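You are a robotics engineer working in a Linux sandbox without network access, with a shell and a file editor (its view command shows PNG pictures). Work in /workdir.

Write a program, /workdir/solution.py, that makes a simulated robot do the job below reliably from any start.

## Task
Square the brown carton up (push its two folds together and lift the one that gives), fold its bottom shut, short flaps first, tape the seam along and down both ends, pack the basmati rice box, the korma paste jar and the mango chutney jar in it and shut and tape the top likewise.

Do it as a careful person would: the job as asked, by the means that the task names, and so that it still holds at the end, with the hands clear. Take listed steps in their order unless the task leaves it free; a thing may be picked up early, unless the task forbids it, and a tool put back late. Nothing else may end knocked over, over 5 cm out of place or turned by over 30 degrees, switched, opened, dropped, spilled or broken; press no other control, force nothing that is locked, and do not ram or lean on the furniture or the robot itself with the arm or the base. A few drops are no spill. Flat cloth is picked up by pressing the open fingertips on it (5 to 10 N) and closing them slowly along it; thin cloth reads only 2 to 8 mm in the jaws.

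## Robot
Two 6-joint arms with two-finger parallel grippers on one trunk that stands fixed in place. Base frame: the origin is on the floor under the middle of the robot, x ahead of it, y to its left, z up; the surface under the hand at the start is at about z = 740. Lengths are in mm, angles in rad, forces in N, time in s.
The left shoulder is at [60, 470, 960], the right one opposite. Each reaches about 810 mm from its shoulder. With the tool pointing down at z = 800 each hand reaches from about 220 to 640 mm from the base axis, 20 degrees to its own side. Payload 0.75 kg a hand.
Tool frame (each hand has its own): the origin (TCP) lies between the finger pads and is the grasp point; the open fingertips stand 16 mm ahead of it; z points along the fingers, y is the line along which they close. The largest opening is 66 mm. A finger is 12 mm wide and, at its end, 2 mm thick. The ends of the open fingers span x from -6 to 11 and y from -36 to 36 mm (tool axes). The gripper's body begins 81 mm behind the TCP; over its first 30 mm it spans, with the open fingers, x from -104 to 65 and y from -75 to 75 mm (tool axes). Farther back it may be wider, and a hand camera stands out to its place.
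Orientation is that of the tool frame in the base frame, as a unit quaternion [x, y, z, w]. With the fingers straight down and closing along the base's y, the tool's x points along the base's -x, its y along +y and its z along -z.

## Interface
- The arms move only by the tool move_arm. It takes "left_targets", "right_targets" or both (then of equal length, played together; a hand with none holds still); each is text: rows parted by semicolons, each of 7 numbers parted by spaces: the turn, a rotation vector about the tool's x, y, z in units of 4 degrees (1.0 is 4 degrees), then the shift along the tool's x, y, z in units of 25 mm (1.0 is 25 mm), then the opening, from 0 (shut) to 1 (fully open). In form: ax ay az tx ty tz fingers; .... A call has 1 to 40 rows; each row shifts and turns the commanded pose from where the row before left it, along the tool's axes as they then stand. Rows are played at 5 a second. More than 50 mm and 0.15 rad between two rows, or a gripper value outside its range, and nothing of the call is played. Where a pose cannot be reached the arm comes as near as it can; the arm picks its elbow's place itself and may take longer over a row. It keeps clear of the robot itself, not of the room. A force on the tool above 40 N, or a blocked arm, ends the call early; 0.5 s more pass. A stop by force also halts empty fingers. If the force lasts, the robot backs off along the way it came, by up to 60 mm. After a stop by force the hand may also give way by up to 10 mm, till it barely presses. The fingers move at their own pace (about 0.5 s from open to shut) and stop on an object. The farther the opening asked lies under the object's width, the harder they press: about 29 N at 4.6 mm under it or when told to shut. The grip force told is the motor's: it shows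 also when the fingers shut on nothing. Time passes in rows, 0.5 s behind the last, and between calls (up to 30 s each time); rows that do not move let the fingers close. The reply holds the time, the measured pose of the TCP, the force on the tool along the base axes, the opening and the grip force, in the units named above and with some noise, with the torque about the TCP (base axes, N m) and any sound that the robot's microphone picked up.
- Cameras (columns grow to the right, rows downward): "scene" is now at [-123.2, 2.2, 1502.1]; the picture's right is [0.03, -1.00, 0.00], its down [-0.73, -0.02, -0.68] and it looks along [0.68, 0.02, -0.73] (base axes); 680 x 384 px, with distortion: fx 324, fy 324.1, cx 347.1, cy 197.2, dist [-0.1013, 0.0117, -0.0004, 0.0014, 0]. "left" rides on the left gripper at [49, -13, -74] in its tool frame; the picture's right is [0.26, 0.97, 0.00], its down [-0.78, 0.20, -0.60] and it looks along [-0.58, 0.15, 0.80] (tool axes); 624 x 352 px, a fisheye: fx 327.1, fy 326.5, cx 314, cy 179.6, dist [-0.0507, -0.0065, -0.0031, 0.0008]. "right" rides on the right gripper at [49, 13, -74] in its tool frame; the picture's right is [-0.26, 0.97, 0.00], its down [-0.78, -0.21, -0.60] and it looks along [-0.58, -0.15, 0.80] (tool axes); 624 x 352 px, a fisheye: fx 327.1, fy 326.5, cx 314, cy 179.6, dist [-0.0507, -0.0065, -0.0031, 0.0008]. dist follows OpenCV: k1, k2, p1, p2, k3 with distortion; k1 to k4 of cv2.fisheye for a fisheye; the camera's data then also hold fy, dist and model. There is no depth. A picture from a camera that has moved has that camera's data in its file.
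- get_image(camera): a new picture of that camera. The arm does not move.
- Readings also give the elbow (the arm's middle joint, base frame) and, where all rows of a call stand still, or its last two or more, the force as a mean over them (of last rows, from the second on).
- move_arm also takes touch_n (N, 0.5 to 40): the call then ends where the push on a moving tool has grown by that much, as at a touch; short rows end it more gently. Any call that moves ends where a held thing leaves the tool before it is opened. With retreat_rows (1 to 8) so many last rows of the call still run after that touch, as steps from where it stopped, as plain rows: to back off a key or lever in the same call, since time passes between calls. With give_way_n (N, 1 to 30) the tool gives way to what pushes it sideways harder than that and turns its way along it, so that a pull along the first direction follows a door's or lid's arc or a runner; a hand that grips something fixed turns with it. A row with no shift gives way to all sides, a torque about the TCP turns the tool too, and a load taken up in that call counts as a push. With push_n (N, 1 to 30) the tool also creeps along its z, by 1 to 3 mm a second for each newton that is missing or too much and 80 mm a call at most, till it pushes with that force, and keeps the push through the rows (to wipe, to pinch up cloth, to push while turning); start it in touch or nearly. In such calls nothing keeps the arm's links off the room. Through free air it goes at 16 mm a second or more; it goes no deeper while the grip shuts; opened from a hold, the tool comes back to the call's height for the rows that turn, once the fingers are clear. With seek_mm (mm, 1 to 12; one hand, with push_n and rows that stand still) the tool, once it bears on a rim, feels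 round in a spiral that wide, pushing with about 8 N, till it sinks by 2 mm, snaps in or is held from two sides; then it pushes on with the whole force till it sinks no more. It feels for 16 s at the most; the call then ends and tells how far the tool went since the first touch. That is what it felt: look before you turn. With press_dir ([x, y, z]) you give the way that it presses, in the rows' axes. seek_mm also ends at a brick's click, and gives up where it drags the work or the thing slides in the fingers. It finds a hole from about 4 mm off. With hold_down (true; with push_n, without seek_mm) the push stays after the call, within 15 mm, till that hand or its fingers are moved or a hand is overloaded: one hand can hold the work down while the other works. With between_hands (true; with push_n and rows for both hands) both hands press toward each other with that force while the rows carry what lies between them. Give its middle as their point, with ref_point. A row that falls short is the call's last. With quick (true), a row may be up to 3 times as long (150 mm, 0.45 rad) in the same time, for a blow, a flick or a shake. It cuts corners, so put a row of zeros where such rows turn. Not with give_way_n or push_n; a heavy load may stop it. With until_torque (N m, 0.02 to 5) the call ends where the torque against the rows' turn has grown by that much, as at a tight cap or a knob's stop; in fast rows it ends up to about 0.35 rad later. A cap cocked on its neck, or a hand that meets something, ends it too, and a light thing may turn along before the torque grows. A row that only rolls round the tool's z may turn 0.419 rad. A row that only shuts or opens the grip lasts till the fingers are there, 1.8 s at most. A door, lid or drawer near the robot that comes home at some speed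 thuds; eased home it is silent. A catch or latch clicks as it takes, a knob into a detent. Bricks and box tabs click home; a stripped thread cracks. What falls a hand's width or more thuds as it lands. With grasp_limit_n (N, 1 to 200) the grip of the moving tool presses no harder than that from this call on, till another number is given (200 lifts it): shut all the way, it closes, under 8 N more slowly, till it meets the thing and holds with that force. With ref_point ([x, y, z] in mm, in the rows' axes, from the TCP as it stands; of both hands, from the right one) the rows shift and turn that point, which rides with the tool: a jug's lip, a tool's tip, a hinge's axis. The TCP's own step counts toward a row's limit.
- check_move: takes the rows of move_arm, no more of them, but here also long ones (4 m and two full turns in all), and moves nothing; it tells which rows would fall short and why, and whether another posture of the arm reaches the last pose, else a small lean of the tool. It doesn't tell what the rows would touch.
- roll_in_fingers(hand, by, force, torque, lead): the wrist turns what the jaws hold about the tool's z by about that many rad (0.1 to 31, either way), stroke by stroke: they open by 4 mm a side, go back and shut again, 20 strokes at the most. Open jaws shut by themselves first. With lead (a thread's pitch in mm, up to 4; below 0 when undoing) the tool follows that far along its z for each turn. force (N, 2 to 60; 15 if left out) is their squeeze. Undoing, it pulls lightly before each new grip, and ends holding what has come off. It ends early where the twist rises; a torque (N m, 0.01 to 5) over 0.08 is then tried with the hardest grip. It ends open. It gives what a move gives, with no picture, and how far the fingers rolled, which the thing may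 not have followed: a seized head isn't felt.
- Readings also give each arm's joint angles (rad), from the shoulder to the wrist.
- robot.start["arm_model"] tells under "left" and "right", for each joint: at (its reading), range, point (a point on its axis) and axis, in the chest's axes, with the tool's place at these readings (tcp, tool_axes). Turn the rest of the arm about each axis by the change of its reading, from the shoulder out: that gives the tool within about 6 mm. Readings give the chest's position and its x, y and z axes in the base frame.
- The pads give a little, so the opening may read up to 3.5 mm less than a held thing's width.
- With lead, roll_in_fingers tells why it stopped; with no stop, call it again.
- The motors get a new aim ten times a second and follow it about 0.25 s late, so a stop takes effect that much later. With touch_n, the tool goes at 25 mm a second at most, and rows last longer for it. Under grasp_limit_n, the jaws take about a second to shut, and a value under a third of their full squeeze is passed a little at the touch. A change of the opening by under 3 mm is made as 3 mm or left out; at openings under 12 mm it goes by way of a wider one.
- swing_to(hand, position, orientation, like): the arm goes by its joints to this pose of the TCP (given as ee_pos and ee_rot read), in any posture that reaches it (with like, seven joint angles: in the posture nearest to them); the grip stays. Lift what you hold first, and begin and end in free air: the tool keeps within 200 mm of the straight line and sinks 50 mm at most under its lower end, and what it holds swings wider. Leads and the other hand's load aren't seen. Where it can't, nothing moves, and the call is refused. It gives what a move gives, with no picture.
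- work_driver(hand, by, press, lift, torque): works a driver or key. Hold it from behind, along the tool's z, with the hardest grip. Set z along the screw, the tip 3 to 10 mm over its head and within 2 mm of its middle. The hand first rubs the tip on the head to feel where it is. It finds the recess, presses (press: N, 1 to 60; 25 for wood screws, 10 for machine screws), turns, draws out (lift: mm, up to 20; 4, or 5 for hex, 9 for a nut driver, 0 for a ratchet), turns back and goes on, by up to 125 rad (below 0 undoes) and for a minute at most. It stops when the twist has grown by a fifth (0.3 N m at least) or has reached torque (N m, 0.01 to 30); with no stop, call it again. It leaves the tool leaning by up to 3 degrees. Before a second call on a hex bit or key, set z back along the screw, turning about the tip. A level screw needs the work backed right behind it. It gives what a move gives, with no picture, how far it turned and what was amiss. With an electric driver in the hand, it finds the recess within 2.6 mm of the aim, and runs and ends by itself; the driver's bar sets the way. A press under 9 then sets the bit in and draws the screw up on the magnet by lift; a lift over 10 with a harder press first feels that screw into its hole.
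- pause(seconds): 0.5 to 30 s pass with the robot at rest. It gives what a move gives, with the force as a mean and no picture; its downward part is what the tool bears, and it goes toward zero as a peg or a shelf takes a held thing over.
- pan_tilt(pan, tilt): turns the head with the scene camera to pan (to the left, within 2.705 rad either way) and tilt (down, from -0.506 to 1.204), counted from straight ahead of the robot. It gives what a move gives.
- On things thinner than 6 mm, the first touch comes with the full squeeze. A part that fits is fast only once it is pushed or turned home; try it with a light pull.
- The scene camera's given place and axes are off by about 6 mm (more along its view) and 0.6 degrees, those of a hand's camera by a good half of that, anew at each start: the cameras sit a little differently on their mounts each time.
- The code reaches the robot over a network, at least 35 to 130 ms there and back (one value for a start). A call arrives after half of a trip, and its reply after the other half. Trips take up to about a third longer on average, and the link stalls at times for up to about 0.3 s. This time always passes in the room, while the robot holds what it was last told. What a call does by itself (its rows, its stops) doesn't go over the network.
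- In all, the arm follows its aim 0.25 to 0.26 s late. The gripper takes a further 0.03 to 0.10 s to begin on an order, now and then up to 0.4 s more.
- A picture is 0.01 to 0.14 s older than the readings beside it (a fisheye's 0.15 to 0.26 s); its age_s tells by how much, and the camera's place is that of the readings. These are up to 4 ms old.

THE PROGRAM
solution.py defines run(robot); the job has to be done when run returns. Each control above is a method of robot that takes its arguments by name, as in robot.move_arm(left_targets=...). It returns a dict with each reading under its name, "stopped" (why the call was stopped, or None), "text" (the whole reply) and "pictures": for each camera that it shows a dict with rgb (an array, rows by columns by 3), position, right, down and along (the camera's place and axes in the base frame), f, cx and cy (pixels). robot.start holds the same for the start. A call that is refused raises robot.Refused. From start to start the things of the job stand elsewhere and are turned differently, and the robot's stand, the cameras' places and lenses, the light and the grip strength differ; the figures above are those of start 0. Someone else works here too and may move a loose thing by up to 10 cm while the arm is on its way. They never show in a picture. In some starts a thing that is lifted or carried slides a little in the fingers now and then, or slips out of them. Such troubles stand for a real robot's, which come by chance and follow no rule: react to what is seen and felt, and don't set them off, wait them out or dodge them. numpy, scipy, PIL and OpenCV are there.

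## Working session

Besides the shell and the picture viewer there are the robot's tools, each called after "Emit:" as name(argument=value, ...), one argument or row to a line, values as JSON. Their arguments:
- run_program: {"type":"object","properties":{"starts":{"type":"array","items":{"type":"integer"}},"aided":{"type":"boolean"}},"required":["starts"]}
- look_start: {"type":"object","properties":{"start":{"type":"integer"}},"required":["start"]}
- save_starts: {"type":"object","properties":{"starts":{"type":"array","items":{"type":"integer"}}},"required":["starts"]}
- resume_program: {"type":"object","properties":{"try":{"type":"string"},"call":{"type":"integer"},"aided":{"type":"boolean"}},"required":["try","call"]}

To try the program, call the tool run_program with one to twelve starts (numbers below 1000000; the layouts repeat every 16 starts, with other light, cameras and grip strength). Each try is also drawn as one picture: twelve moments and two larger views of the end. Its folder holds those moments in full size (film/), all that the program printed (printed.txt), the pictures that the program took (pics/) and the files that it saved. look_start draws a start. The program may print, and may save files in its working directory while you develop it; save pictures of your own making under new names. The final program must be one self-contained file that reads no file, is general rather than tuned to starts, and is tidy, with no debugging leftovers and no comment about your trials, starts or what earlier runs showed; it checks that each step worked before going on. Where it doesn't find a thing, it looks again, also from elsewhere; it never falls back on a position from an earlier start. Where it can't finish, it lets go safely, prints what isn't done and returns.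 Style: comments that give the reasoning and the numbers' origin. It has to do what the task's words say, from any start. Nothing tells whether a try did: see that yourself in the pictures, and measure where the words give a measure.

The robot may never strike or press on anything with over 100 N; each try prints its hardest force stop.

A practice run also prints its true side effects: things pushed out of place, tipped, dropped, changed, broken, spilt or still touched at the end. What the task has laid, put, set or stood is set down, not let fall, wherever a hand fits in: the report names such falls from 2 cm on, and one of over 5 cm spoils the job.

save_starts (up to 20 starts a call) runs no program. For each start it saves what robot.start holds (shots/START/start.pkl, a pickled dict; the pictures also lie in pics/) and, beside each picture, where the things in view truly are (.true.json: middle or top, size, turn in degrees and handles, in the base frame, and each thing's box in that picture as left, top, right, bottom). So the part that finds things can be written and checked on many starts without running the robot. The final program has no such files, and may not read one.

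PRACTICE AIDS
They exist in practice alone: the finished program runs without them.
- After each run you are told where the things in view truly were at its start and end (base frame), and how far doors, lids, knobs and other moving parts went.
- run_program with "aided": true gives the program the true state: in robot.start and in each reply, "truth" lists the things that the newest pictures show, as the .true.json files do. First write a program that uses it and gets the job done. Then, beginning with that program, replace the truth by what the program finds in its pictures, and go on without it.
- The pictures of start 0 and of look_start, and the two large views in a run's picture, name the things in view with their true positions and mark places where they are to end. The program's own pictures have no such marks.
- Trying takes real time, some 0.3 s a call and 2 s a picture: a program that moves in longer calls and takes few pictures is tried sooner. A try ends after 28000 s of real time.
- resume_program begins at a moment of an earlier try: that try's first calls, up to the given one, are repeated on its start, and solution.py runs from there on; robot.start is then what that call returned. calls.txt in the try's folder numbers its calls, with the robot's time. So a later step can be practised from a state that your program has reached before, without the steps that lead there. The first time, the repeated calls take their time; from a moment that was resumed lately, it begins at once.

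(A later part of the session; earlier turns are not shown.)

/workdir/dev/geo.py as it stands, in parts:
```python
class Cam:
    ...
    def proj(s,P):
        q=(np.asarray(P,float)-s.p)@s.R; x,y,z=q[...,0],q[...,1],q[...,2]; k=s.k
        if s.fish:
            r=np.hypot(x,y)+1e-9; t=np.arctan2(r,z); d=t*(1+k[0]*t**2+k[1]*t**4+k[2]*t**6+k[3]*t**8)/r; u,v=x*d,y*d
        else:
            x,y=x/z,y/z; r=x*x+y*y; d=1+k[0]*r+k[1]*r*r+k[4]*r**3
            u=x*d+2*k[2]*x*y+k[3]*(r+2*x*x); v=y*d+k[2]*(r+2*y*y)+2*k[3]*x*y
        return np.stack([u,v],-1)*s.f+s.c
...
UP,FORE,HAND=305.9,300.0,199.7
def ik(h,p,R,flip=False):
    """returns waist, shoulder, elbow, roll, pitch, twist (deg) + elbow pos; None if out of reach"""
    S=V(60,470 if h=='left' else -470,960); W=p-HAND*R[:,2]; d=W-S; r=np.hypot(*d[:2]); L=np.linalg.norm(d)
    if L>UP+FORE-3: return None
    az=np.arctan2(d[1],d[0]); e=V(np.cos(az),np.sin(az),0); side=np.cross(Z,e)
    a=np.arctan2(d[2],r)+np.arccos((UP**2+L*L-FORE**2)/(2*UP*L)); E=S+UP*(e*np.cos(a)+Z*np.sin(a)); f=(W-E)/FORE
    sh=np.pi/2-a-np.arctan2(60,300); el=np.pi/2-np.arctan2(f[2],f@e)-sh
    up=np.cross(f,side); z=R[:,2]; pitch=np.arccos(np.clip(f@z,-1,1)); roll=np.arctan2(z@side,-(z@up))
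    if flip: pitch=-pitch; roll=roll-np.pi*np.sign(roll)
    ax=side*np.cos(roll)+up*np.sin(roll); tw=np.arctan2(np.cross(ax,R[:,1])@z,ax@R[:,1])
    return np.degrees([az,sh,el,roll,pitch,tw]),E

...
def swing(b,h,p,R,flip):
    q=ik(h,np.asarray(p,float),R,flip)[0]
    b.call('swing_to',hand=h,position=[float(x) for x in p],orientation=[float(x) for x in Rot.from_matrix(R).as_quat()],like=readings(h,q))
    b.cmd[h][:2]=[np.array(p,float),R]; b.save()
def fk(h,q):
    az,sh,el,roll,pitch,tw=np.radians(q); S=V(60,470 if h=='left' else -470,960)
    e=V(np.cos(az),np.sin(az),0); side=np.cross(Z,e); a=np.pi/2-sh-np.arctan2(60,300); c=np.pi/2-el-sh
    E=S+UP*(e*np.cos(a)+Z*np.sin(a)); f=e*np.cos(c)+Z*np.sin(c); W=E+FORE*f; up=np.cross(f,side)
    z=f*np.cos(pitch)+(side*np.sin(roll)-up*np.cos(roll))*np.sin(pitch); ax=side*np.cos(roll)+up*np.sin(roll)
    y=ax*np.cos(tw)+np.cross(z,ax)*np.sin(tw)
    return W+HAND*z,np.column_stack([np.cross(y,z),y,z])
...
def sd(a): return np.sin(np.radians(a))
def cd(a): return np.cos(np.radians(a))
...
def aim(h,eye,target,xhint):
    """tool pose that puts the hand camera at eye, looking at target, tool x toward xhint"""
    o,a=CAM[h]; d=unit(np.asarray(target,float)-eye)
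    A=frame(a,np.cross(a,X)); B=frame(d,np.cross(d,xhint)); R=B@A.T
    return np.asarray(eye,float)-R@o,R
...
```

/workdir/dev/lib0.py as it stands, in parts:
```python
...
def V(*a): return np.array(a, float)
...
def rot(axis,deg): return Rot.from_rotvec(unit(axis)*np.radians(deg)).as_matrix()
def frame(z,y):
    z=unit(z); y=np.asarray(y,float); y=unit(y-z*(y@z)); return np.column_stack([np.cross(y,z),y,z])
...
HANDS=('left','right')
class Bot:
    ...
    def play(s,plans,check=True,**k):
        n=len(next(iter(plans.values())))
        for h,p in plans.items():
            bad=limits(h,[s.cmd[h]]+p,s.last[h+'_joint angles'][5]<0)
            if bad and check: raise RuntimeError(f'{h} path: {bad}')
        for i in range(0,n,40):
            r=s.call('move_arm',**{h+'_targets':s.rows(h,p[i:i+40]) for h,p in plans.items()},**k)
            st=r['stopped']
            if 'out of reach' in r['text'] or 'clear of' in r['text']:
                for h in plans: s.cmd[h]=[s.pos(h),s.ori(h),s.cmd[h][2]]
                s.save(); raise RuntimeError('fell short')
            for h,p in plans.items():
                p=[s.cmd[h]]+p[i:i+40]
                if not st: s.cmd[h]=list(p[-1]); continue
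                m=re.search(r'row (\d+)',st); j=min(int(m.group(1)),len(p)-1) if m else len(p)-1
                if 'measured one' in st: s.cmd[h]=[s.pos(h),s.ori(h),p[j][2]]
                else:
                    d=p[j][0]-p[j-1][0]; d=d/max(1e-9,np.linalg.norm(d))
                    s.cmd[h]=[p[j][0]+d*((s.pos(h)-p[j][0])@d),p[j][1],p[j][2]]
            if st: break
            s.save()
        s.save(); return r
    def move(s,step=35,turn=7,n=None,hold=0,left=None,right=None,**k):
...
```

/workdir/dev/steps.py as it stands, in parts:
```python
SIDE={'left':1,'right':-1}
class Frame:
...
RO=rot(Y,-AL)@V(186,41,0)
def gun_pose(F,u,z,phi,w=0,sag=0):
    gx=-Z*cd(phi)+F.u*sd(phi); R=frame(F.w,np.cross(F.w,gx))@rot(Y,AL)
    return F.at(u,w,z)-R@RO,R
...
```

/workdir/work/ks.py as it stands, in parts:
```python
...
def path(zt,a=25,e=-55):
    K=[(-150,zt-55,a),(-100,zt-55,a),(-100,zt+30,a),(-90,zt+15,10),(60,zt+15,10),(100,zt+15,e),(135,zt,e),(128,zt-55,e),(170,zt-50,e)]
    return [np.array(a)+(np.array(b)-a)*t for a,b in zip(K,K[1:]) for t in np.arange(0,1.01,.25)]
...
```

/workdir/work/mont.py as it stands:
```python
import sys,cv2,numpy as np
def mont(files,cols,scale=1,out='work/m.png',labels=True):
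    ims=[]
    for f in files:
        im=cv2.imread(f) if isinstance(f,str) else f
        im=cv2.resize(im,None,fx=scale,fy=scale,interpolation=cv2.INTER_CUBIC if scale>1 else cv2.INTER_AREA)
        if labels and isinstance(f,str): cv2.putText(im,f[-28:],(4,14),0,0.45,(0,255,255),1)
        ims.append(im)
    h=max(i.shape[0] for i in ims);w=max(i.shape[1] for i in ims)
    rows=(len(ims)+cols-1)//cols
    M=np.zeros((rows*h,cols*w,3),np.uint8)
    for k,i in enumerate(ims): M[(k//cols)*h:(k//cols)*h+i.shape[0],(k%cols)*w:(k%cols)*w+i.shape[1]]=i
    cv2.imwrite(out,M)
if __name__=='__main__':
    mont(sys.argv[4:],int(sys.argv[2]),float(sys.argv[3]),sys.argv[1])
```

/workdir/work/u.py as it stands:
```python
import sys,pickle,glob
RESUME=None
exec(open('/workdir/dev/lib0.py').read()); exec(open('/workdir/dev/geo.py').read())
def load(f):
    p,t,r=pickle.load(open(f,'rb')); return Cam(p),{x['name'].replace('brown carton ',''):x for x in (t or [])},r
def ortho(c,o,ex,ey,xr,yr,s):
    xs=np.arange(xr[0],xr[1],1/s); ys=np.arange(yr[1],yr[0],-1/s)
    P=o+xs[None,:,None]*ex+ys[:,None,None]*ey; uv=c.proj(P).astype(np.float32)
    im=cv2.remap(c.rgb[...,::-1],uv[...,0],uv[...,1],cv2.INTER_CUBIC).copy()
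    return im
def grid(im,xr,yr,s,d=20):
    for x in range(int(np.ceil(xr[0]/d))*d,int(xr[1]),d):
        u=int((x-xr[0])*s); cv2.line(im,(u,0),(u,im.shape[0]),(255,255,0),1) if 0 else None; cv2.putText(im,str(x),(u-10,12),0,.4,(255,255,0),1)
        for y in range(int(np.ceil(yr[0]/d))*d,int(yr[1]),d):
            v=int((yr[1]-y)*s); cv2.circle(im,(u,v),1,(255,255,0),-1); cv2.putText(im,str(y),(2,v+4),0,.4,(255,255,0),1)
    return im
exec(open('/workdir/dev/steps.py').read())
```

View /workdir/work/m.png

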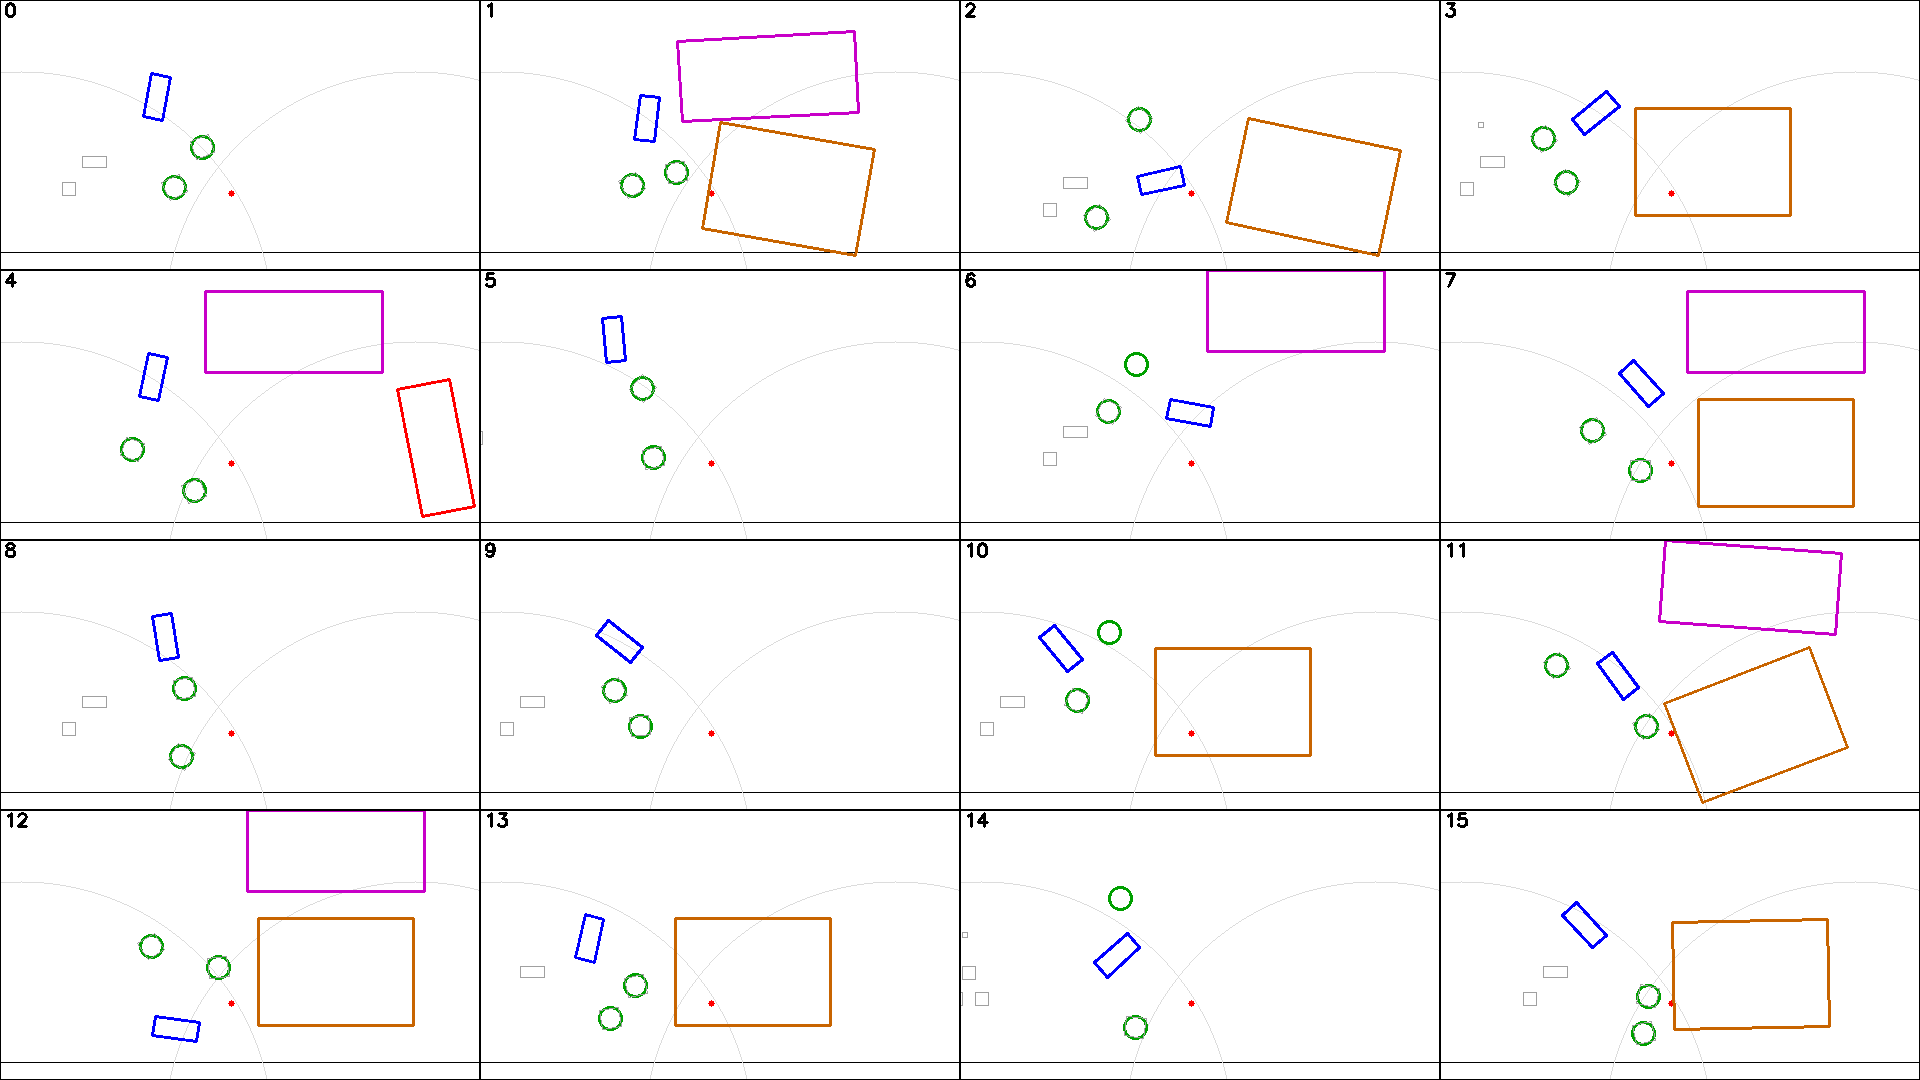

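```bash
cd /workdir && python3 - <<'E'
import sys,json; sys.path.insert(0,'work')
from u import *
from scipy.optimize import least_squares
np.set_printoptions(precision=1,suppress=True,linewidth=200)
d=json.load(open('shots/10/pics/000_left.true.json')); print(str(d)[:1500])
E
```

```text
{'time_s': 0.0, 'things': [{'name': 'brown carton', 'centre': [445.0, -55.0, 742.0], 'size': [220.0, 101.0, 4.0], 'yaw': -90.0, 'tilt': 0, 'foot_top_z': [740.0, 743.0], 'box': [64, 22, 171, 117]}, {'name': 'basmati rice box', 'centre': [572.0, 280.0, 773.0], 'size': [105.0, 46.0, 66.0], 'yaw': 40.0, 'tilt': 0, 'foot_top_z': [740.0, 806.0], 'box': [265, 146, 330, 233]}, {'name': 'brown carton inside', 'top': [400.0, -55.0, 818.0], 'size': [208.0, 138.0], 'yaw': -90.0}, {'name': 'korma paste jar', 'centre': [610.0, 165.0, 773.0], 'size': [54.0, 54.0, 66.0], 'yaw': 123.0, 'tilt': 0, 'foot_top_z': [740.0, 806.0], 'box': [205, 171, 243, 210]}, {'name': 'mango chutney jar', 'centre': [447.0, 241.0, 773.0], 'size': [54.0, 54.0, 66.0], 'yaw': -113.0, 'tilt': 0, 'foot_top_z': [740.0, 806.0], 'box': [264, 80, 310, 120]}, {'name': 'brown carton left bottom flap', 'centre': [360.0, -20.0, 748.0], 'handles': [[330.0, -44.0, 749.0]], 'moves': 'turns', 'axis': [0.0, -1.0, 0.03], 'pivot': [398.0, -20.0, 748.0], 'now': 0.0, 'shut_open': [90.0, 0.0], 'box': [60, -28, 173, 72]}, {'name': 'brown carton front bottom flap', 'centre': [356.0, -55.0, 742.0], 'handles': [[326.0, -19.0, 742.0]], 'moves': 'turns', 'axis': [0.0, 1.0, 0.0], 'pivot': [394.0, -55.0, 742.0], 'now': 0.0, 'shut_open': [90.0, 0.0], 'box': [33, -41, 178, 78]}, {'name': 'lid', 'centre': [447.0, 241.0, 802.0], 'size': [46.0, 46.0, 14.0], 'yaw': -113.0, 'tilt': 0, 'foot_top_z': [795.0, 809.0], 'box': [265, 98, 304, 138]}, {'name':
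```

```bash
cd /workdir && python3 - <<'E'
import sys,json; sys.path.insert(0,'work')
from u import *
from scipy.optimize import least_squares
np.set_printoptions(precision=1,suppress=True,linewidth=200)
def corners(t):
    s=np.array(t['size'])/2; R=rot(Z,t['yaw']); return np.array(t['centre'])+np.array([[i,j,k] for i in(-1,1) for j in(-1,1) for k in(-1,1)])*s@R.T
for n in range(16):
    s=pickle.load(open(f'shots/{n}/start.pkl','rb')); out=f'{n} '
    for cam in ('left','scene'):
        th=json.load(open(f'shots/{n}/pics/000_{cam}.true.json'))['things']
        th=[t for t in th if 'box' in t and 'size' in t and len(t['size'])==3 and any(k in t['name'] for k in('bead','lid','candle','rice','jar','star'))]
        c=Cam(s['pictures'][cam]); R0=c.R.copy(); p0=c.p.copy(); T=Rot.from_quat(s['left_ee_rot']).as_matrix() if cam=='left' else R0; o=np.array(s['left_ee_pos']) if cam=='left' else p0
        def res(x):
            Q=Rot.from_rotvec(T@np.radians(x[:3])).as_matrix(); c.R=Q@R0; c.p=o+Q@(p0-o)+x[3:]
            r=[]
            for t in th:
                uv=c.proj(corners(t)); r+=list((uv.min(0)+uv.max(0))/2-(np.array(t['box'][:2])+t['box'][2:])/2)
            return np.r_[r,x[3:]/10]
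        if len(th)<3: continue
        f=least_squares(res,np.zeros(6),loss='soft_l1'); out+=f' | {cam} n={len(th)} rot{f.x[:3]} t{f.x[3:]} rms {np.sqrt(np.mean(f.fun**2)):.1f} (was {np.sqrt(np.mean(res(np.zeros(6))**2)):.1f})'
    print(out)
E
```

```text
0  | left n=7 rot[2.8 1.  3. ] t[-5.  -5.6 14.7] rms 4.0 (was 13.5) | scene n=7 rot[ 2.1  0.2 -1.1] t[-4.3  5.4 -3.4] rms 2.3 (was 6.2)
1  | left n=5 rot[ 4.7 -1.   2.7] t[-2.3  8.7  3.6] rms 3.2 (was 10.6) | scene n=5 rot[ 0.  -0.8  0.1] t[ 1.4 -0.1 -0.5] rms 1.7 (was 3.2)
2  | left n=7 rot[-3.  -1.   0.6] t[-3.5  1.7 -1.4] rms 2.2 (was 9.1) | scene n=7 rot[ 0.1 -0.8 -0.6] t[-3.5 -0.7  0.6] rms 1.5 (was 3.4)
3  | left n=7 rot[0.2 0.9 0.8] t[-0.9  6.1  8.2] rms 4.4 (was 5.4) | scene n=8 rot[-0.2  0.1  0. ] t[-1.9 -2.   3.5] rms 1.4 (was 1.4)
4  | left n=5 rot[-2.4 -1.  -0.3] t[-0.6 -2.9  2. ] rms 2.3 (was 7.2) | scene n=5 rot[0.5 0.3 0. ] t[ 2.9  0.7 -0.9] rms 1.6 (was 3.1)
5  | left n=3 rot[ 2.1 -3.2 -0.8] t[-4.8 -2.7 -2. ] rms 1.4 (was 10.6) | scene n=6 rot[ 0.9 -0.6 -0.6] t[-2.  -2.7  4.9] rms 1.6 (was 5.4)
6  | left n=6 rot[ 2.3 -3.   0.3] t[-32.3  10.4 -11.3] rms 2.3 (was 6.7) | scene n=6 rot[ 0.7 -0.4 -0.4] t[-3.5 -0.2 -2.5] rms 1.2 (was 2.2)
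7  | left n=5 rot[ 1.4  1.4 -1.7] t[-3.5 -2.8  5.8] rms 3.4 (was 4.5) | scene n=5 rot[ 0.3 -0.5 -0.2] t[ 2.1 -1.7 -0.9] rms 1.2 (was 2.3)
8  | left n=7 rot[-2.9  1.8  2.5] t[6.5 4.7 6.7] rms 3.6 (was 10.8) | scene n=7 rot[ 0.8  0.5 -0.4] t[-5.4  4.4  1.3] rms 1.5 (was 3.3)
9  | left n=7 rot[-1.8 -4.7  2.6] t[-2.  -7.9  0.6] rms 3.0 (was 15.7) | scene n=7 rot[ 0.7  0.4 -0. ] t[-2.1 -1.1  1.8] rms 1.2 (was 3.5)
10  | left n=6 rot[ 2.6 -1.7  3.4] t[-8.4  6.9 11.3] rms 2.3 (was 9.2) | scene n=6 rot[ 0.3 -0.2 -1.7] t[-0.8  1.3  0.1] rms 1.3 (was 1.6)
11  | left n=5 rot[ 1.8  0.9 -1.7] t[-7.5 -7.5 -0.2] rms 2.9 (was 7.2) | scene n=5 rot[ 0.   0.4 -0. ] t[ 0.6 -0.7 -1.1] rms 1.6 (was 2.2)
12  | left n=5 rot[-1.2 -6.9 -0.4] t[-14.5   1.5 -12.9] rms 2.5 (was 11.1) | scene n=5 rot[-0.3  0.6  0.7] t[-9.7 -2.4 -0.5] rms 1.8 (was 4.1)
13  | left n=6 rot[1.2 1.2 0.8] t[6.9 1.4 1.5] rms 2.6 (was 4.3) | scene n=6 rot[-0.2  0.2  0.2] t[ 5.6  3.3 -5.1] rms 1.3 (was 1.4)
14  | left n=4 rot[-0.6 -0.6 -0.6] t[-17.5  19.7  -0. ] rms 1.2 (was 9.0) | scene n=8 rot[ 0.3 -0.1 -0.3] t[-3.4  4.8  0.5] rms 1.4 (was 2.6)
15  | left n=7 rot[ 0.7 -3.5  4.1] t[2.4 7.4 6.7] rms 2.5 (was 11.8) | scene n=7 rot[ 0.9  0.4 -0.6] t[-0.6  2.5 -2.8] rms 1.1 (was 2.7)
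```

```bash
cd /workdir && python3 work/mont.py work/m.png 2 1.2 runs/063_start10/p/109r.png runs/081_start10/p/*r.png; python3 - <<'E'
import sys,json; sys.path.insert(0,'work')
from u import *
for n in range(16):
    T={}
    for f in glob.glob(f'shots/{n}/pics/*.true.json'):
        for t in json.load(open(f))['things']: T[t['name']]=t
    t=T.get('brown carton inside'); a=t['yaw']+90; w=V(cd(a),sd(a),0); c=np.array(t['top'])+45*w
    print(n,c[:2].round(),a,'flap grip',(c-150*V(-sd(a),cd(a),0)-106*w)[:2].round(),'left fold',(c+110*V(-sd(a),cd(a),0))[:2].round(),'right',(c-260*V(-sd(a),cd(a),0))[:2].round())
S=V(60,-470,960)
RO[:]=rot(Y,-45)@V(195,28,0)
for zt in (919,847):
  for c in ((342,-42),(342,-62)):
    for psi in (48,52,57,62,66):
        F=Frame(c,psi); out=''
        for u,z,phi in ((-170,-20,25),(-150,-52,25),(-110,15,20),(-104,15,10),(112,15,10),(112,40,10),(127,40,-25),(140,-6,-57),(125,-66,-57),(160,-66,-57)):
            p,R=gun_pose(F,u,zt+z,phi); W=p-HAND*R[:,2]; q=ik('right',p,R)
            out+=' %4.0f'%np.linalg.norm(W-S)+('/%3.0f'%q[0][4] if q else '/ --')
        print(zt,c,psi,out,W.round())
E
```

```text
0 [ 404. -145.] -9.0 flap grip [ 276. -277.] left fold [422. -36.] right [ 364. -402.]
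1 [ 393. -141.] -10.0 flap grip [ 263. -270.] left fold [412. -32.] right [ 348. -397.]
2 [ 401. -248.] -12.0 flap grip [ 266. -373.] left fold [ 424. -141.] right [ 347. -503.]
3 [445. -55.] 0.0 flap grip [ 339. -205.] left fold [445.  55.] right [ 445. -315.]
4 [ 417. -124.] -5.0 flap grip [ 298. -264.] left fold [426. -14.] right [ 394. -383.]
5 [478. -84.] -18.0 flap grip [ 331. -194.] left fold [512.  21.] right [ 397. -331.]
6 [ 445. -205.] 0.0 flap grip [ 339. -355.] left fold [445. -95.] right [ 445. -465.]
7 [ 395. -205.] 0.0 flap grip [ 289. -355.] left fold [395. -95.] right [ 395. -465.]
8 [ 436. -131.] -27.0 flap grip [ 274. -217.] left fold [486. -33.] right [ 318. -363.]
9 [467. -97.] -19.0 flap grip [ 317. -204.] left fold [502.   7.] right [ 382. -342.]
10 [445. -55.] 0.0 flap grip [ 339. -205.] left fold [445.  55.] right [ 445. -315.]
11 [ 362. -162.] 21.0 flap grip [ 317. -340.] left fold [323. -59.] right [ 455. -405.]
12 [ 445. -205.] 0.0 flap grip [ 339. -355.] left fold [445. -95.] right [ 445. -465.]
13 [445. -55.] 0.0 flap grip [ 339. -205.] left fold [445.  55.] right [ 445. -315.]
14 [ 445. -105.] 0.0 flap grip [ 339. -255.] left fold [445.   5.] right [ 445. -365.]
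15 [ 437. -145.] 1.0 flap grip [ 334. -297.] left fold [435. -35.] right [ 442. -405.]
919 (342, -42) 48   505/ 62  481/ 56  493/ 57  486/ 51  484/ 45  500/ 50  580/ 82  627/ --  603/ 93  630/ -- [ -70.  139. 1060.]
919 (342, -42) 52   527/ 66  503/ 60  509/ 60  499/ 54  481/ 45  497/ 50  563/ 77  602/ 94  578/ 87  605/ -- [ -81.  109. 1060.]
919 (342, -42) 57   555/ 72  530/ 65  530/ 66  515/ 58  478/ 45  494/ 50  543/ 71  571/ 86  546/ 81  572/ 85 [ -93.   72. 1060.]
919 (342, -42) 62   582/ 79  557/ 71  552/ 71  532/ 63  476/ 46  492/ 51  524/ 66  539/ 81  514/ 76  538/ 80 [-101.   34. 1060.]
919 (342, -42) 66   603/ --  578/ 77  569/ 76  546/ 67  476/ 48  492/ 52  508/ 62  513/ 77  488/ 72  510/ 76 [-105.    3. 1060.]
919 (342, -62) 48   502/ 63  477/ 57  487/ 58  479/ 52  470/ 44  487/ 49  563/ 79  608/ --  583/ 90  611/ -- [ -70.  119. 1060.]
919 (342, -62) 52   524/ 67  498/ 61  503/ 62  491/ 55  467/ 44  484/ 49  547/ 75  584/ 91  559/ 85  586/ 90 [ -81.   89. 1060.]
919 (342, -62) 57   551/ 73  525/ 67  524/ 67  508/ 59  465/ 45  481/ 49  527/ 69  552/ 85  527/ 80  553/ 84 [ -93.   52. 1060.]
919 (342, -62) 62   577/ 80  551/ 72  545/ 72  524/ 63  463/ 46  480/ 51  508/ 65  521/ 80  495/ 75  519/ 79 [-101.   14. 1060.]
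919 (342, -62) 66   598/ 87  572/ 77  562/ 76  538/ 67  463/ 48  480/ 52  492/ 61  495/ 77  469/ 72  492/ 76 [-105.  -17. 1060.]
847 (342, -42) 48   477/ 54  456/ 49  456/ 47  446/ 39  443/ 32  456/ 37  544/ 71  612/ --  595/ 89  623/ -- [-70. 139. 988.]
847 (342, -42) 52   500/ 58  479/ 53  473/ 51  459/ 43  440/ 31  453/ 36  526/ 66  587/ 88  570/ 83  597/ 89 [-81. 109. 988.]
847 (342, -42) 57   529/ 64  507/ 58  496/ 56  477/ 47  436/ 32  450/ 36  505/ 61  555/ 82  538/ 78  564/ 82 [-93.  72. 988.]
847 (342, -42) 62   557/ 70  535/ 64  519/ 61  495/ 52  435/ 33  448/ 38  484/ 56  522/ 77  505/ 73  529/ 77 [-101.   34.  988.]
847 (342, -42) 66   579/ 76  557/ 69  537/ 66  510/ 55  434/ 35  448/ 39  467/ 52  495/ 73  478/ 70  501/ 73 [-105.    3.  988.]
847 (342, -62) 48   473/ 56  452/ 50  449/ 48  437/ 40  428/ 31  442/ 36  526/ 69  593/ 92  575/ 86  603/ -- [-70. 119. 988.]
847 (342, -62) 52   496/ 60  474/ 54  467/ 52  451/ 44  425/ 31  439/ 35  509/ 65  568/ 86  550/ 82  578/ 86 [-81.  89. 988.]
847 (342, -62) 57   524/ 65  502/ 59  490/ 57  469/ 48  422/ 31  436/ 36  488/ 60  536/ 81  519/ 77  545/ 81 [-93.  52. 988.]
847 (342, -62) 62   552/ 71  530/ 65  512/ 62  487/ 52  420/ 33  434/ 37  466/ 55  503/ 76  486/ 73  511/ 76 [-101.   14.  988.]
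847 (342, -62) 66   574/ 76  551/ 69  530/ 66  501/ 56  420/ 35  434/ 39  450/ 51  476/ 73  459/ 69  483/ 73 [-105.  -17.  988.]
```

View /workdir/work/m.png

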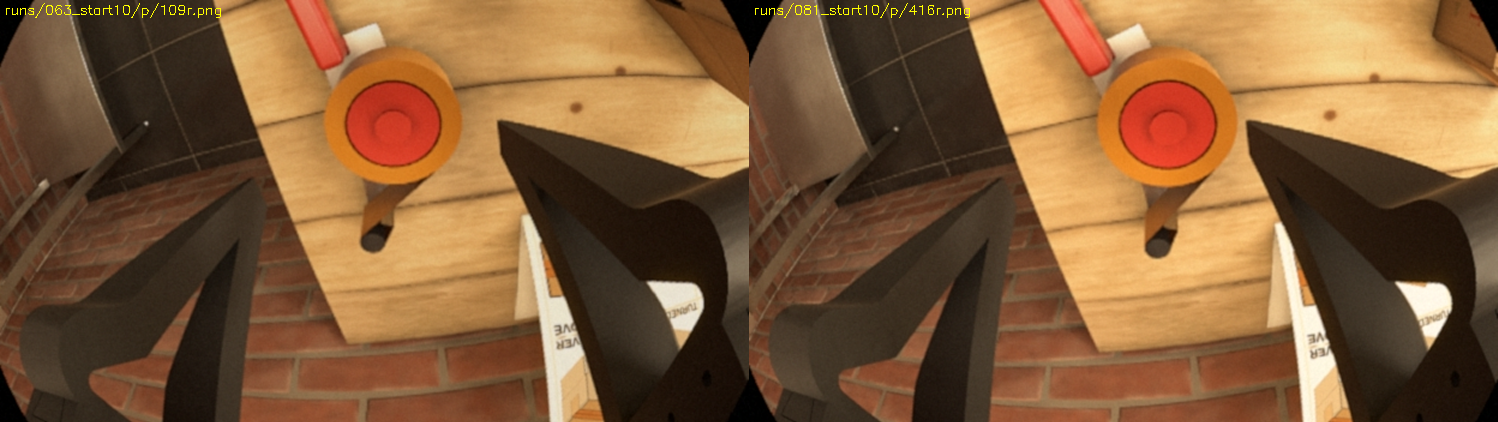

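```bash
cd /workdir && for r in 005 006 007 008 009; do echo "== $r"; awk '/^def run\(robot\)/{c++} c==1' runs/$r*/solution.py | grep -v '^_run' | grep -E "for a in|Rr=|Rl=" | cut -c1-200; cat runs/$r*/log.txt runs/$r*/printed.txt 2>/dev/null | grep -E "trial|lift|squeeze" | cut -c1-190 | head -12; done; cat runs/011*/log.txt runs/011*/printed.txt 2>/dev/null | cut -c1-170 | head -20
```

```text
== 005
    Rl=Rz@rot(X,-40)@rot(Z,-90)@DOWN; Rr=Rz@rot(X,30)@rot(Z,90)@DOWN
== 006
    Rl=Rz@rot(X,-35)@rot(Z,-90)@DOWN; Rr=Rz@rot(X,35)@rot(Z,90)@DOWN
== 007
    for a in (5,10,15,20,30,40,50,60):
== 008
== 009
    for a in [(15,15,-90,90,0),(25,25,0,0,0),(15,15,0,0,3)]:
trial 15 15 -90 90 0 [445.  55. 740.]
trial 25 25 0 0 0 [493.2  53.8 740. ]
trial 15 15 0 0 3 [499.2 134.8 740. ]
[15] t=20 a15 | l p[460  62 754] e[16 22  7] F[-5 13 10] w0.0 | r p[ 437 -326  785] e[ -3 -29 -10] F[ -4 -12  -5] w0.0 || lw=10 rw=10
[411.0, -53.0, 819.0] -94.0
[16] t=21 a22 | l p[460  62 754] e[12 16  7] F[-7 12 10] w0.0 | r p[ 435 -324  801] e[ -5 -25 -12] F[-2 -9 -6] w0.0 || lw=10 rw=10
[410.0, -50.0, 823.0] -94.0
[17] t=23 a30 | l p[461  63 754] e[ 7 10  7] F[-6  8  8] w0.0 | r p[ 436 -320  822] e[ -4 -23  -9] F[-2 -9 -6] w0.0 || lw=10 rw=10
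[410.0, -44.0, 829.0] -94.0
[19] t=25 a45 | l p[462  66 754] e[5 9 7] F[-6  8  8] w0.0 | r p[ 437 -296  854] e[ -5 -17 -10] F[-2 -8 -5] w0.0 || lw=33 rw=33
[411.0, -46.0, 822.0] -94.0
[20] t=27 a60 | l p[462  67 754] e[4 8 7] F[-6  7  8] w0.0 | r p[ 441 -265  879] e[ -3 -15  -9] F[-1 -5 -3] w0.0 || lw=52 rw=52
[411.0, -50.0, 819.0] -94.0
[22] t=29 a75 | l p[462  67 754] e[4 8 7] F[-6  6  7] w0.0 | r p[ 447 -228  902] e[  1 -13   0] F[-4 -6  2] w0.0 || lw=70 rw=70
[411.0, -51.0, 819.0] -94.0
[23] t=31 a90 | l p[462  67 754] e[4 8 7] F[-5  6  8] w0.0 | r p[ 448 -183  912] e[-1 -7  5] F[-7 -6  8] w0.0 || lw=88 rw=88
[411.0, -52.0, 820.0] -94.0
[26] t=35 released | l p[462  66 754] e[4 7 7] F[-6  7  9] w0.0 | r p[ 442 -238  899] e[-3 -2 -9] F[11  3 -4] w0.0 || lw=65 rw=65
[28] t=45 later | l p[462  66 754] e[4 7 7] F[-6  7  8] w0.0 | r p[ 442 -238  899] e[-3 -2 -9] F[11  3 -4] w0.0 || lw=65 rw=65
```

```bash
cd /workdir && python3 - <<'E'
import sys; sys.path.insert(0,'work')
from u import *
np.set_printoptions(precision=2,suppress=True,linewidth=200)
def jac(h,q):
    p,R=fk(h,q); J=np.zeros((6,6))
    for j in range(6):
        d=np.zeros(6); d[j]=.01; p2,R2=fk(h,q+d); J[:3,j]=(p2-p)/1000/np.radians(.01); J[3:,j]=Rot.from_matrix(R2@R.T).as_rotvec()/np.radians(.01)
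    return J
for runs in (['082_start0'],['082_start3'],['082_start14'],['010_start10','011_start10','080_start10']):
  for h in HANDS:
    E=[];TAU=[];G=[]
    for r in runs:
      for f in glob.glob(f'runs/{r}/state/*.pkl'):
        s=pickle.load(open(f,'rb')); l=s['last']
        if s['n']<4 or 355<=s['n']<360 or l['stopped']: continue
        j=np.degrees(l[h+'_joint angles']); sg=-SIDE[h]; m=V(sg*j[0],j[1],j[3],sg*j[4],j[5],sg*j[6]); q=ik(h,*s['cmd'][h][:2])
        if q is None: continue
        e=(m-q[0]+180)%360-180
        if np.abs(e).max()>15: continue
        tau=jac(h,m).T@np.r_[l[h+'_contact_force'],l[h+'_moment']]; E.append(e); TAU.append(tau)
        a=np.radians(90-m[1]-11.3); c=np.radians(90-m[2]-m[1]); R=fk(h,m)[1]; G.append([np.cos(a),np.cos(c),R[:,2]@V(cd(m[0]),sd(m[0]),0)])
    E=np.array(E);TAU=np.array(TAU);G=np.array(G); out=''
    for j in range(6):
        A=np.column_stack([TAU[:,j],np.ones(len(E))]+([G[:,0]] if j==1 else []))
        x=np.linalg.lstsq(A,E[:,j],rcond=None)[0]; out+=f' | {x} r{np.std(A@x-E[:,j]):.2f}'
    print(runs[0],h[0],len(E),out)
E
```

```text
082_start0 l 49  | [0.13 0.04] r0.18 | [ 0.07  1.51 -1.82] r0.49 | [0.19 0.24] r0.28 | [-0.32  0.01] r0.25 | [-0.06  0.11] r0.27 | [-0.21  0.07] r0.27
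082_start0 r 49  | [-0.08 -0.11] r0.19 | [ 0.25  0.69 -0.03] r0.43 | [0.18 0.22] r0.25 | [-0.03  0.07] r0.25 | [-0.01  0.26] r0.31 | [-1.68 -0.05] r0.31
082_start3 l 49  | [0.02 0.01] r0.13 | [ 0.06  1.78 -2.29] r0.53 | [0.18 0.32] r0.43 | [-0.03  0.1 ] r0.27 | [-0.06  0.02] r0.28 | [-1.01  0.01] r0.25
082_start3 r 49  | [ 0.   -0.03] r0.24 | [ 0.22  0.74 -0.01] r0.45 | [0.16 0.23] r0.25 | [-0.17  0.08] r0.33 | [-0.04  0.14] r0.29 | [-0.04 -0.06] r0.28
082_start14 l 49  | [0.01 0.02] r0.14 | [ 0.13  1.35 -1.2 ] r0.51 | [0.16 0.2 ] r0.38 | [ 0.09 -0.01] r0.24 | [-0.01  0.02] r0.34 | [-0.11  0.06] r0.32
082_start14 r 49  | [ 0.03 -0.09] r0.17 | [ 0.25  0.81 -0.3 ] r0.45 | [0.18 0.19] r0.19 | [0.13 0.05] r0.28 | [-0.07  0.22] r0.23 | [-1.55 -0.13] r0.35
010_start10 l 67  | [0.79 0.33] r0.39 | [ 0.22  3.42 -4.16] r0.63 | [0.26 0.22] r0.57 | [0.73 0.21] r0.45 | [-0.02  0.66] r0.41 | [ 3.71 -0.06] r0.74
010_start10 r 67  | [ 0.68 -0.05] r0.49 | [ 0.27 -0.71  1.97] r0.64 | [0.21 0.47] r0.42 | [ 0.7  -0.21] r0.33 | [0.11 0.04] r0.31 | [0.64 0.08] r0.23
```

```bash
mkdir -p /workdir/src && cd /workdir && cat > src/a_head.py <<'E'
"""Squares the brown carton, shuts and tapes its bottom, packs it, and shuts and tapes its top.

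Lengths are in mm and angles in degrees, in the robot's base frame.
"""
from collections import namedtuple

import cv2
import numpy as np
from scipy import ndimage, optimize
from scipy.spatial.transform import Rotation

X, Y, Z = np.eye(3)
HANDS = ("left", "right")
SIDE = {"left": 1, "right": -1}
TABLE = 740.0


class Setback(Exception):
    """A step did not go as planned; the job lets go, looks again and goes on from what it sees."""


class GiveUp(Exception):
    """The job cannot be carried on."""


# ------------------------------------------------------------------------------------------------
# Geometry
# ------------------------------------------------------------------------------------------------

def vec(*numbers):
    return np.array(numbers, float)


def norm(v):
    return float(np.linalg.norm(v))


def unit(v):
    return np.asarray(v, float) / np.linalg.norm(v)


def level(v):
    return vec(v[0], v[1], 0)


def sin(degrees):
    return np.sin(np.radians(degrees))


def cos(degrees):
    return np.cos(np.radians(degrees))


def heading(degrees):
    return vec(cos(degrees), sin(degrees), 0)


def bearing(v):
    return float(np.degrees(np.arctan2(v[1], v[0])))


def wrap(degrees, period=360):
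    return (degrees + period / 2) % period - period / 2


def turn(axis, degrees):
    return Rotation.from_rotvec(unit(axis) * np.radians(degrees)).as_matrix()


def angle_between(first, second):
    return float(np.degrees(Rotation.from_matrix(first.T @ second).magnitude()))


def tool_axes(fingers, jaws):
    """The tool's axes with its fingers along one direction, closing as nearly as may be along another."""
    z = unit(fingers)
    y = unit(jaws - z * (jaws @ z))
    return np.column_stack([np.cross(y, z), y, z])


class Frame:
    """A place on the table. w points along the bearing psi and u a quarter turn to the left of it.

    For the carton, u runs along its long walls toward the left hand's end, w away from the robot.
    """

    def __init__(self, centre, psi):
        self.c, self.psi = level(centre), float(psi)
        self.w, self.u = heading(psi), heading(psi + 90)

    def at(self, u, w, z):
        return self.c + u * self.u + w * self.w + z * Z

    def local(self, point):
        d = point - self.c
        return vec(d @ self.u, d @ self.w, d[2])

    def near(self, other, mm, degrees):
        return norm(self.c - other.c) <= mm and abs(wrap(self.psi - other.psi)) <= degrees

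E
cat > src/b_arms.py <<'E'

# ------------------------------------------------------------------------------------------------
# The arms
# ------------------------------------------------------------------------------------------------

# Sizes from robot.start["arm_model"]. The upper arm is cranked by 60 mm over its 300 mm.
SHOULDER = {h: vec(60, 470 * SIDE[h], 960) for h in HANDS}
UPPER_ARM, FOREARM, WRIST_TO_TCP = 305.9, 300.0, 199.7
CRANK = np.degrees(np.arctan2(60, 300))
JOINT_LOW = vec(-172, -102, 4, -172, -103, -173)
JOINT_HIGH = vec(172, 68, 176, 172, 124, 173)
STRETCH = 588        # shoulder to wrist; 10 mm more and the robot calls the arm stretched
TIP = 16             # the fingertips stand this far ahead of the TCP
OPENING = 66
DOWN = tool_axes(-Z, Y)


class Pose(namedtuple("Pose", "p axes grip", defaults=[None])):
    """The TCP's place, the tool's axes and the opening (0 to 1; None leaves it as it is)."""

    def shifted(self, step):
        return self._replace(p=self.p + step)

    def gripping(self, grip):
        return self._replace(grip=grip)


# Straight ahead of each shoulder the arms hide nothing of the work from the head's camera.
HOME = {h: Pose(vec(300, 470 * SIDE[h], 1060), DOWN) for h in HANDS}


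def stretch(hand, pose):
    return norm(pose.p - WRIST_TO_TCP * pose.axes[:, 2] - SHOULDER[hand])


def joints_for(hand, pose):
    """Waist, shoulder, elbow, roll, pitch and twist for a pose, with the elbow up; None if too far."""
    d = pose.p - WRIST_TO_TCP * pose.axes[:, 2] - SHOULDER[hand]
    length = norm(d)
    if length > STRETCH + 9:
        return None
    ahead = unit(level(d))
    side = np.cross(Z, ahead)
    rise = np.arctan2(d[2], d @ ahead) + np.arccos(
        (UPPER_ARM ** 2 + length ** 2 - FOREARM ** 2) / (2 * UPPER_ARM * length))
    fore = unit(d - UPPER_ARM * (ahead * np.cos(rise) + Z * np.sin(rise)))
    shoulder = 90 - np.degrees(rise) - CRANK
    elbow = 90 - np.degrees(np.arctan2(fore[2], fore @ ahead)) - shoulder
    _, y, z = pose.axes.T
    up = np.cross(fore, side)
    roll = np.arctan2(z @ side, -(z @ up))
    hinge = side * np.cos(roll) + up * np.sin(roll)
    pitch = np.arccos(np.clip(fore @ z, -1, 1))
    twist = np.arctan2(np.cross(hinge, y) @ z, hinge @ y)
    return vec(bearing(ahead), shoulder, elbow, *np.degrees([roll, pitch, twist]))


def pose_for(hand, joints):
    waist, shoulder, elbow, roll, pitch, twist = joints
    ahead, side = heading(waist), heading(waist + 90)
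    upper = ahead * sin(shoulder + CRANK) + Z * cos(shoulder + CRANK)
    fore = ahead * sin(shoulder + elbow) + Z * cos(shoulder + elbow)
    up = np.cross(fore, side)
    z = fore * cos(pitch) + (side * sin(roll) - up * cos(roll)) * sin(pitch)
    hinge = side * cos(roll) + up * sin(roll)
    y = hinge * cos(twist) + np.cross(z, hinge) * sin(twist)
    return Pose(SHOULDER[hand] + UPPER_ARM * upper + FOREARM * fore + WRIST_TO_TCP * z, tool_axes(z, y))


def within_reach(hand, pose, axis=None):
    """The pose, leaned about its TCP (about the given axis, else toward the shoulder) till the arm reaches it."""
    if axis is None:
        axis = np.cross(pose.axes[:, 2], SHOULDER[hand] - pose.p)
    for degrees in range(60):
        leaned = min((pose._replace(axes=turn(axis, sign * degrees) @ pose.axes) for sign in (1, -1)),
                     key=lambda option: stretch(hand, option))
        if stretch(hand, leaned) <= STRETCH:
            return leaned
    raise Setback(f"the {hand} hand cannot reach {pose.p.round()}")


def either_way(hand, pose, twist):
    """The jaws grip alike after half a turn: the way round that leaves the last joint nearer to twist."""
    def miss(option):
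        return abs(joints_for(hand, within_reach(hand, option))[5] - twist)
    return min((pose, pose._replace(axes=pose.axes @ turn(Z, 180))), key=miss)


def fingers_at(hand, tip, outward, lean, camera, grip=0):
    """Fingertips at a point, the wrist leaned outward, the hand's camera turned from there by so many degrees."""
    x = turn(Z, camera) @ outward
    axes = turn(np.cross(Z, outward), lean) @ tool_axes(-Z, np.cross(-Z, x))
    return within_reach(hand, Pose(tip - TIP * axes[:, 2], axes, grip))


def overreach(hand, point, force):
    """How far beyond a point the soft arm must aim to push on it with a force (N).

    The waist gives about 0.75 degrees per N m and shoulder and elbow a third of that; along the
    arm only the wrist gives.
    """
    out = level(point - SHOULDER[hand])
    lever = out @ out / 1000
    ahead = unit(out)
    side = np.cross(Z, ahead)
    return (side * (force @ side) * (0.013 * lever + 0.3) + ahead * (force @ ahead) * 0.3
            + Z * force[2] * (0.0045 * lever + 0.2))


class Arms:
    """Moves the arms by absolute poses. The robot takes steps from its last aim, so that is kept here."""

    def __init__(self, robot):
        self.robot, self.reply = robot, robot.start
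        self.aim = {h: self.measured(h).gripping(min(1, self.width(h) / OPENING)) for h in HANDS}
        self.heard = ""

    def call(self, control, **arguments):
        try:
            reply = getattr(self.robot, control)(**arguments)
        except self.robot.Refused as refusal:
            raise Setback(f"{control} was refused: {refusal}") from None
        if "left_ee_pos" in reply:
            self.reply = reply
        self.heard += " ".join(line for line in reply["text"].splitlines() if line.startswith("heard"))
        return reply

    def measured(self, hand):
        return Pose(vec(*self.reply[hand + "_ee_pos"]), Rotation.from_quat(self.reply[hand + "_ee_rot"]).as_matrix())

    def width(self, hand):
        return self.reply[hand + "_width"]

    def force(self, hand):
        return vec(*self.reply[hand + "_contact_force"])

    def play(self, paths, **options):
        """Plays a pose a row for each hand. A call that ends early is a setback."""
        for hand, path in paths.items():
            joints = [joints_for(hand, pose) for pose in path]
            if any(q is None or (q < JOINT_LOW).any() or (q > JOINT_HIGH).any() for q in joints):
                raise Setback(f"the {hand} arm cannot follow its way to {path[-1].p.round()}")
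        for first in range(0, max(map(len, paths.values())), 40):
            rows = {}
            for hand, path in paths.items():
                lines = []
                for pose in path[first:first + 40]:
                    last = self.aim[hand]
                    pose = pose.gripping(last.grip if pose.grip is None else pose.grip)
                    spin = np.degrees(Rotation.from_matrix(last.axes.T @ pose.axes).as_rotvec()) / 4
                    shift = last.axes.T @ (pose.p - last.p) / 25
                    lines.append(" ".join(f"{n:.4f}" for n in (*spin, *shift, pose.grip)))
                    self.aim[hand] = pose
                rows[hand + "_targets"] = ";".join(lines)
            reply = self.call("move_arm", **rows, **options)
            if reply["stopped"] or "out of reach" in reply["text"] or "clear of" in reply["text"]:
                for hand in paths:
                    self.aim[hand] = self.measured(hand).gripping(self.aim[hand].grip)
                raise Setback(reply["stopped"] or "an arm fell short of its way")

    def glide(self, ways, step=30, spin=6, rest=0, **options):
        """Straight lines through each hand's pose or poses, the hands abreast, at most step mm and spin degrees a row."""
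        ways = {h: [way] if isinstance(way, Pose) else way for h, way in ways.items()}
        paths = {h: [self.aim[h]] for h in ways}
        for goals in zip(*ways.values()):
            legs = [(paths[h][-1], goal) for h, goal in zip(ways, goals)]
            count = int(np.ceil(max(max(norm(b.p - a.p) / step, angle_between(a.axes, b.axes) / spin, 1)
                                    for a, b in legs)))
            for hand, (a, b) in zip(ways, legs):
                swing = Rotation.from_matrix(a.axes.T @ b.axes).as_rotvec()
                paths[hand] += [Pose(a.p + (b.p - a.p) * t, a.axes @ Rotation.from_rotvec(swing * t).as_matrix(), b.grip)
                                for t in np.arange(1, count + 1) / count]
        self.play({h: path[1:] + path[-1:] * rest for h, path in paths.items()}, **options)

    def shift(self, steps, **options):
        self.glide({h: self.aim[h].shifted(step) for h, step in steps.items()}, **options)

    def grip(self, openings):
        """Four still rows let the fingers get there."""
        self.glide({h: self.aim[h].gripping(opening) for h, opening in openings.items()}, rest=3)

    def swing(self, goals, step=42, spin=8):
        """Through free air by the joints, which takes a long turn of the tool the way round that the wrist allows."""
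        ends = {h: (joints_for(h, self.aim[h]), joints_for(h, goal)) for h, goal in goals.items()}
        if any(q is None for pair in ends.values() for q in pair):
            raise Setback("a pose is out of reach")
        count = 1
        while True:
            paths = {h: [pose_for(h, a + (b - a) * t).gripping(goals[h].grip) for t in np.linspace(0, 1, count + 1)]
                     for h, (a, b) in ends.items()}
            if all(norm(b.p - a.p) < step and angle_between(a.axes, b.axes) < spin
                   for path in paths.values() for a, b in zip(path, path[1:])):
                return self.play({h: path[1:] for h, path in paths.items()})
            count += 1 + count // 6

    def put_at(self, hand, pose):
        """The robot's own joint move. Its aim is absolute, so it also mends ours after stops and pushes."""
        waist, shoulder, elbow, roll, pitch, twist = np.radians(joints_for(hand, pose))
        sign = -SIDE[hand]
        self.call("swing_to", hand=hand, position=pose.p.tolist(),
                  orientation=Rotation.from_matrix(pose.axes).as_quat().tolist(),
                  like=[float(q) for q in (sign * waist, shoulder, 0, elbow, sign * roll, pitch, sign * twist)])
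        self.aim[hand] = pose.gripping(self.aim[hand].grip)

    def settle(self, points, weights=(1, 1, 1), within=2.5):
        """Friction and weight leave the tool some mm off its aim: move the aim till the reading is right."""
        for _ in range(3):
            misses = {h: (point - self.measured(h).p) * weights for h, point in points.items()}
            misses = {h: miss for h, miss in misses.items() if norm(miss) > within}
            if not misses:
                return
            self.shift(misses, step=8, rest=1)

    @staticmethod
    def aside(hand, pose, height):
        """A pose over the work and nearer to the hand's shoulder, where the tool can turn clear of the other hand."""
        p = pose.p + 110 * unit(level(SHOULDER[hand] - pose.p))
        return within_reach(hand, pose._replace(p=vec(p[0], p[1], max(p[2], height))))

    def come(self, goals, height):
        """From home to poses over the work, whose highest part the fingertips clear at the given height."""
        self.swing({h: self.aside(h, goal, height) for h, goal in goals.items()})
        self.glide({h: [within_reach(h, goal.shifted(Z * max(0, height - goal.p[2]))), goal]
                    for h, goal in goals.items()}, step=25, rest=1)

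    def leave(self, hands, height):
        """Straight up to the given height, aside and home."""
        ways = {}
        for hand in hands:
            over = within_reach(hand, self.aim[hand].shifted(Z * max(0, height - self.aim[hand].p[2])))
            ways[hand] = [over, self.aside(hand, over, height)]
        self.glide(ways, step=20)
        for hand in hands:
            self.put_at(hand, HOME[hand])

E
```

```text
(no output)
```

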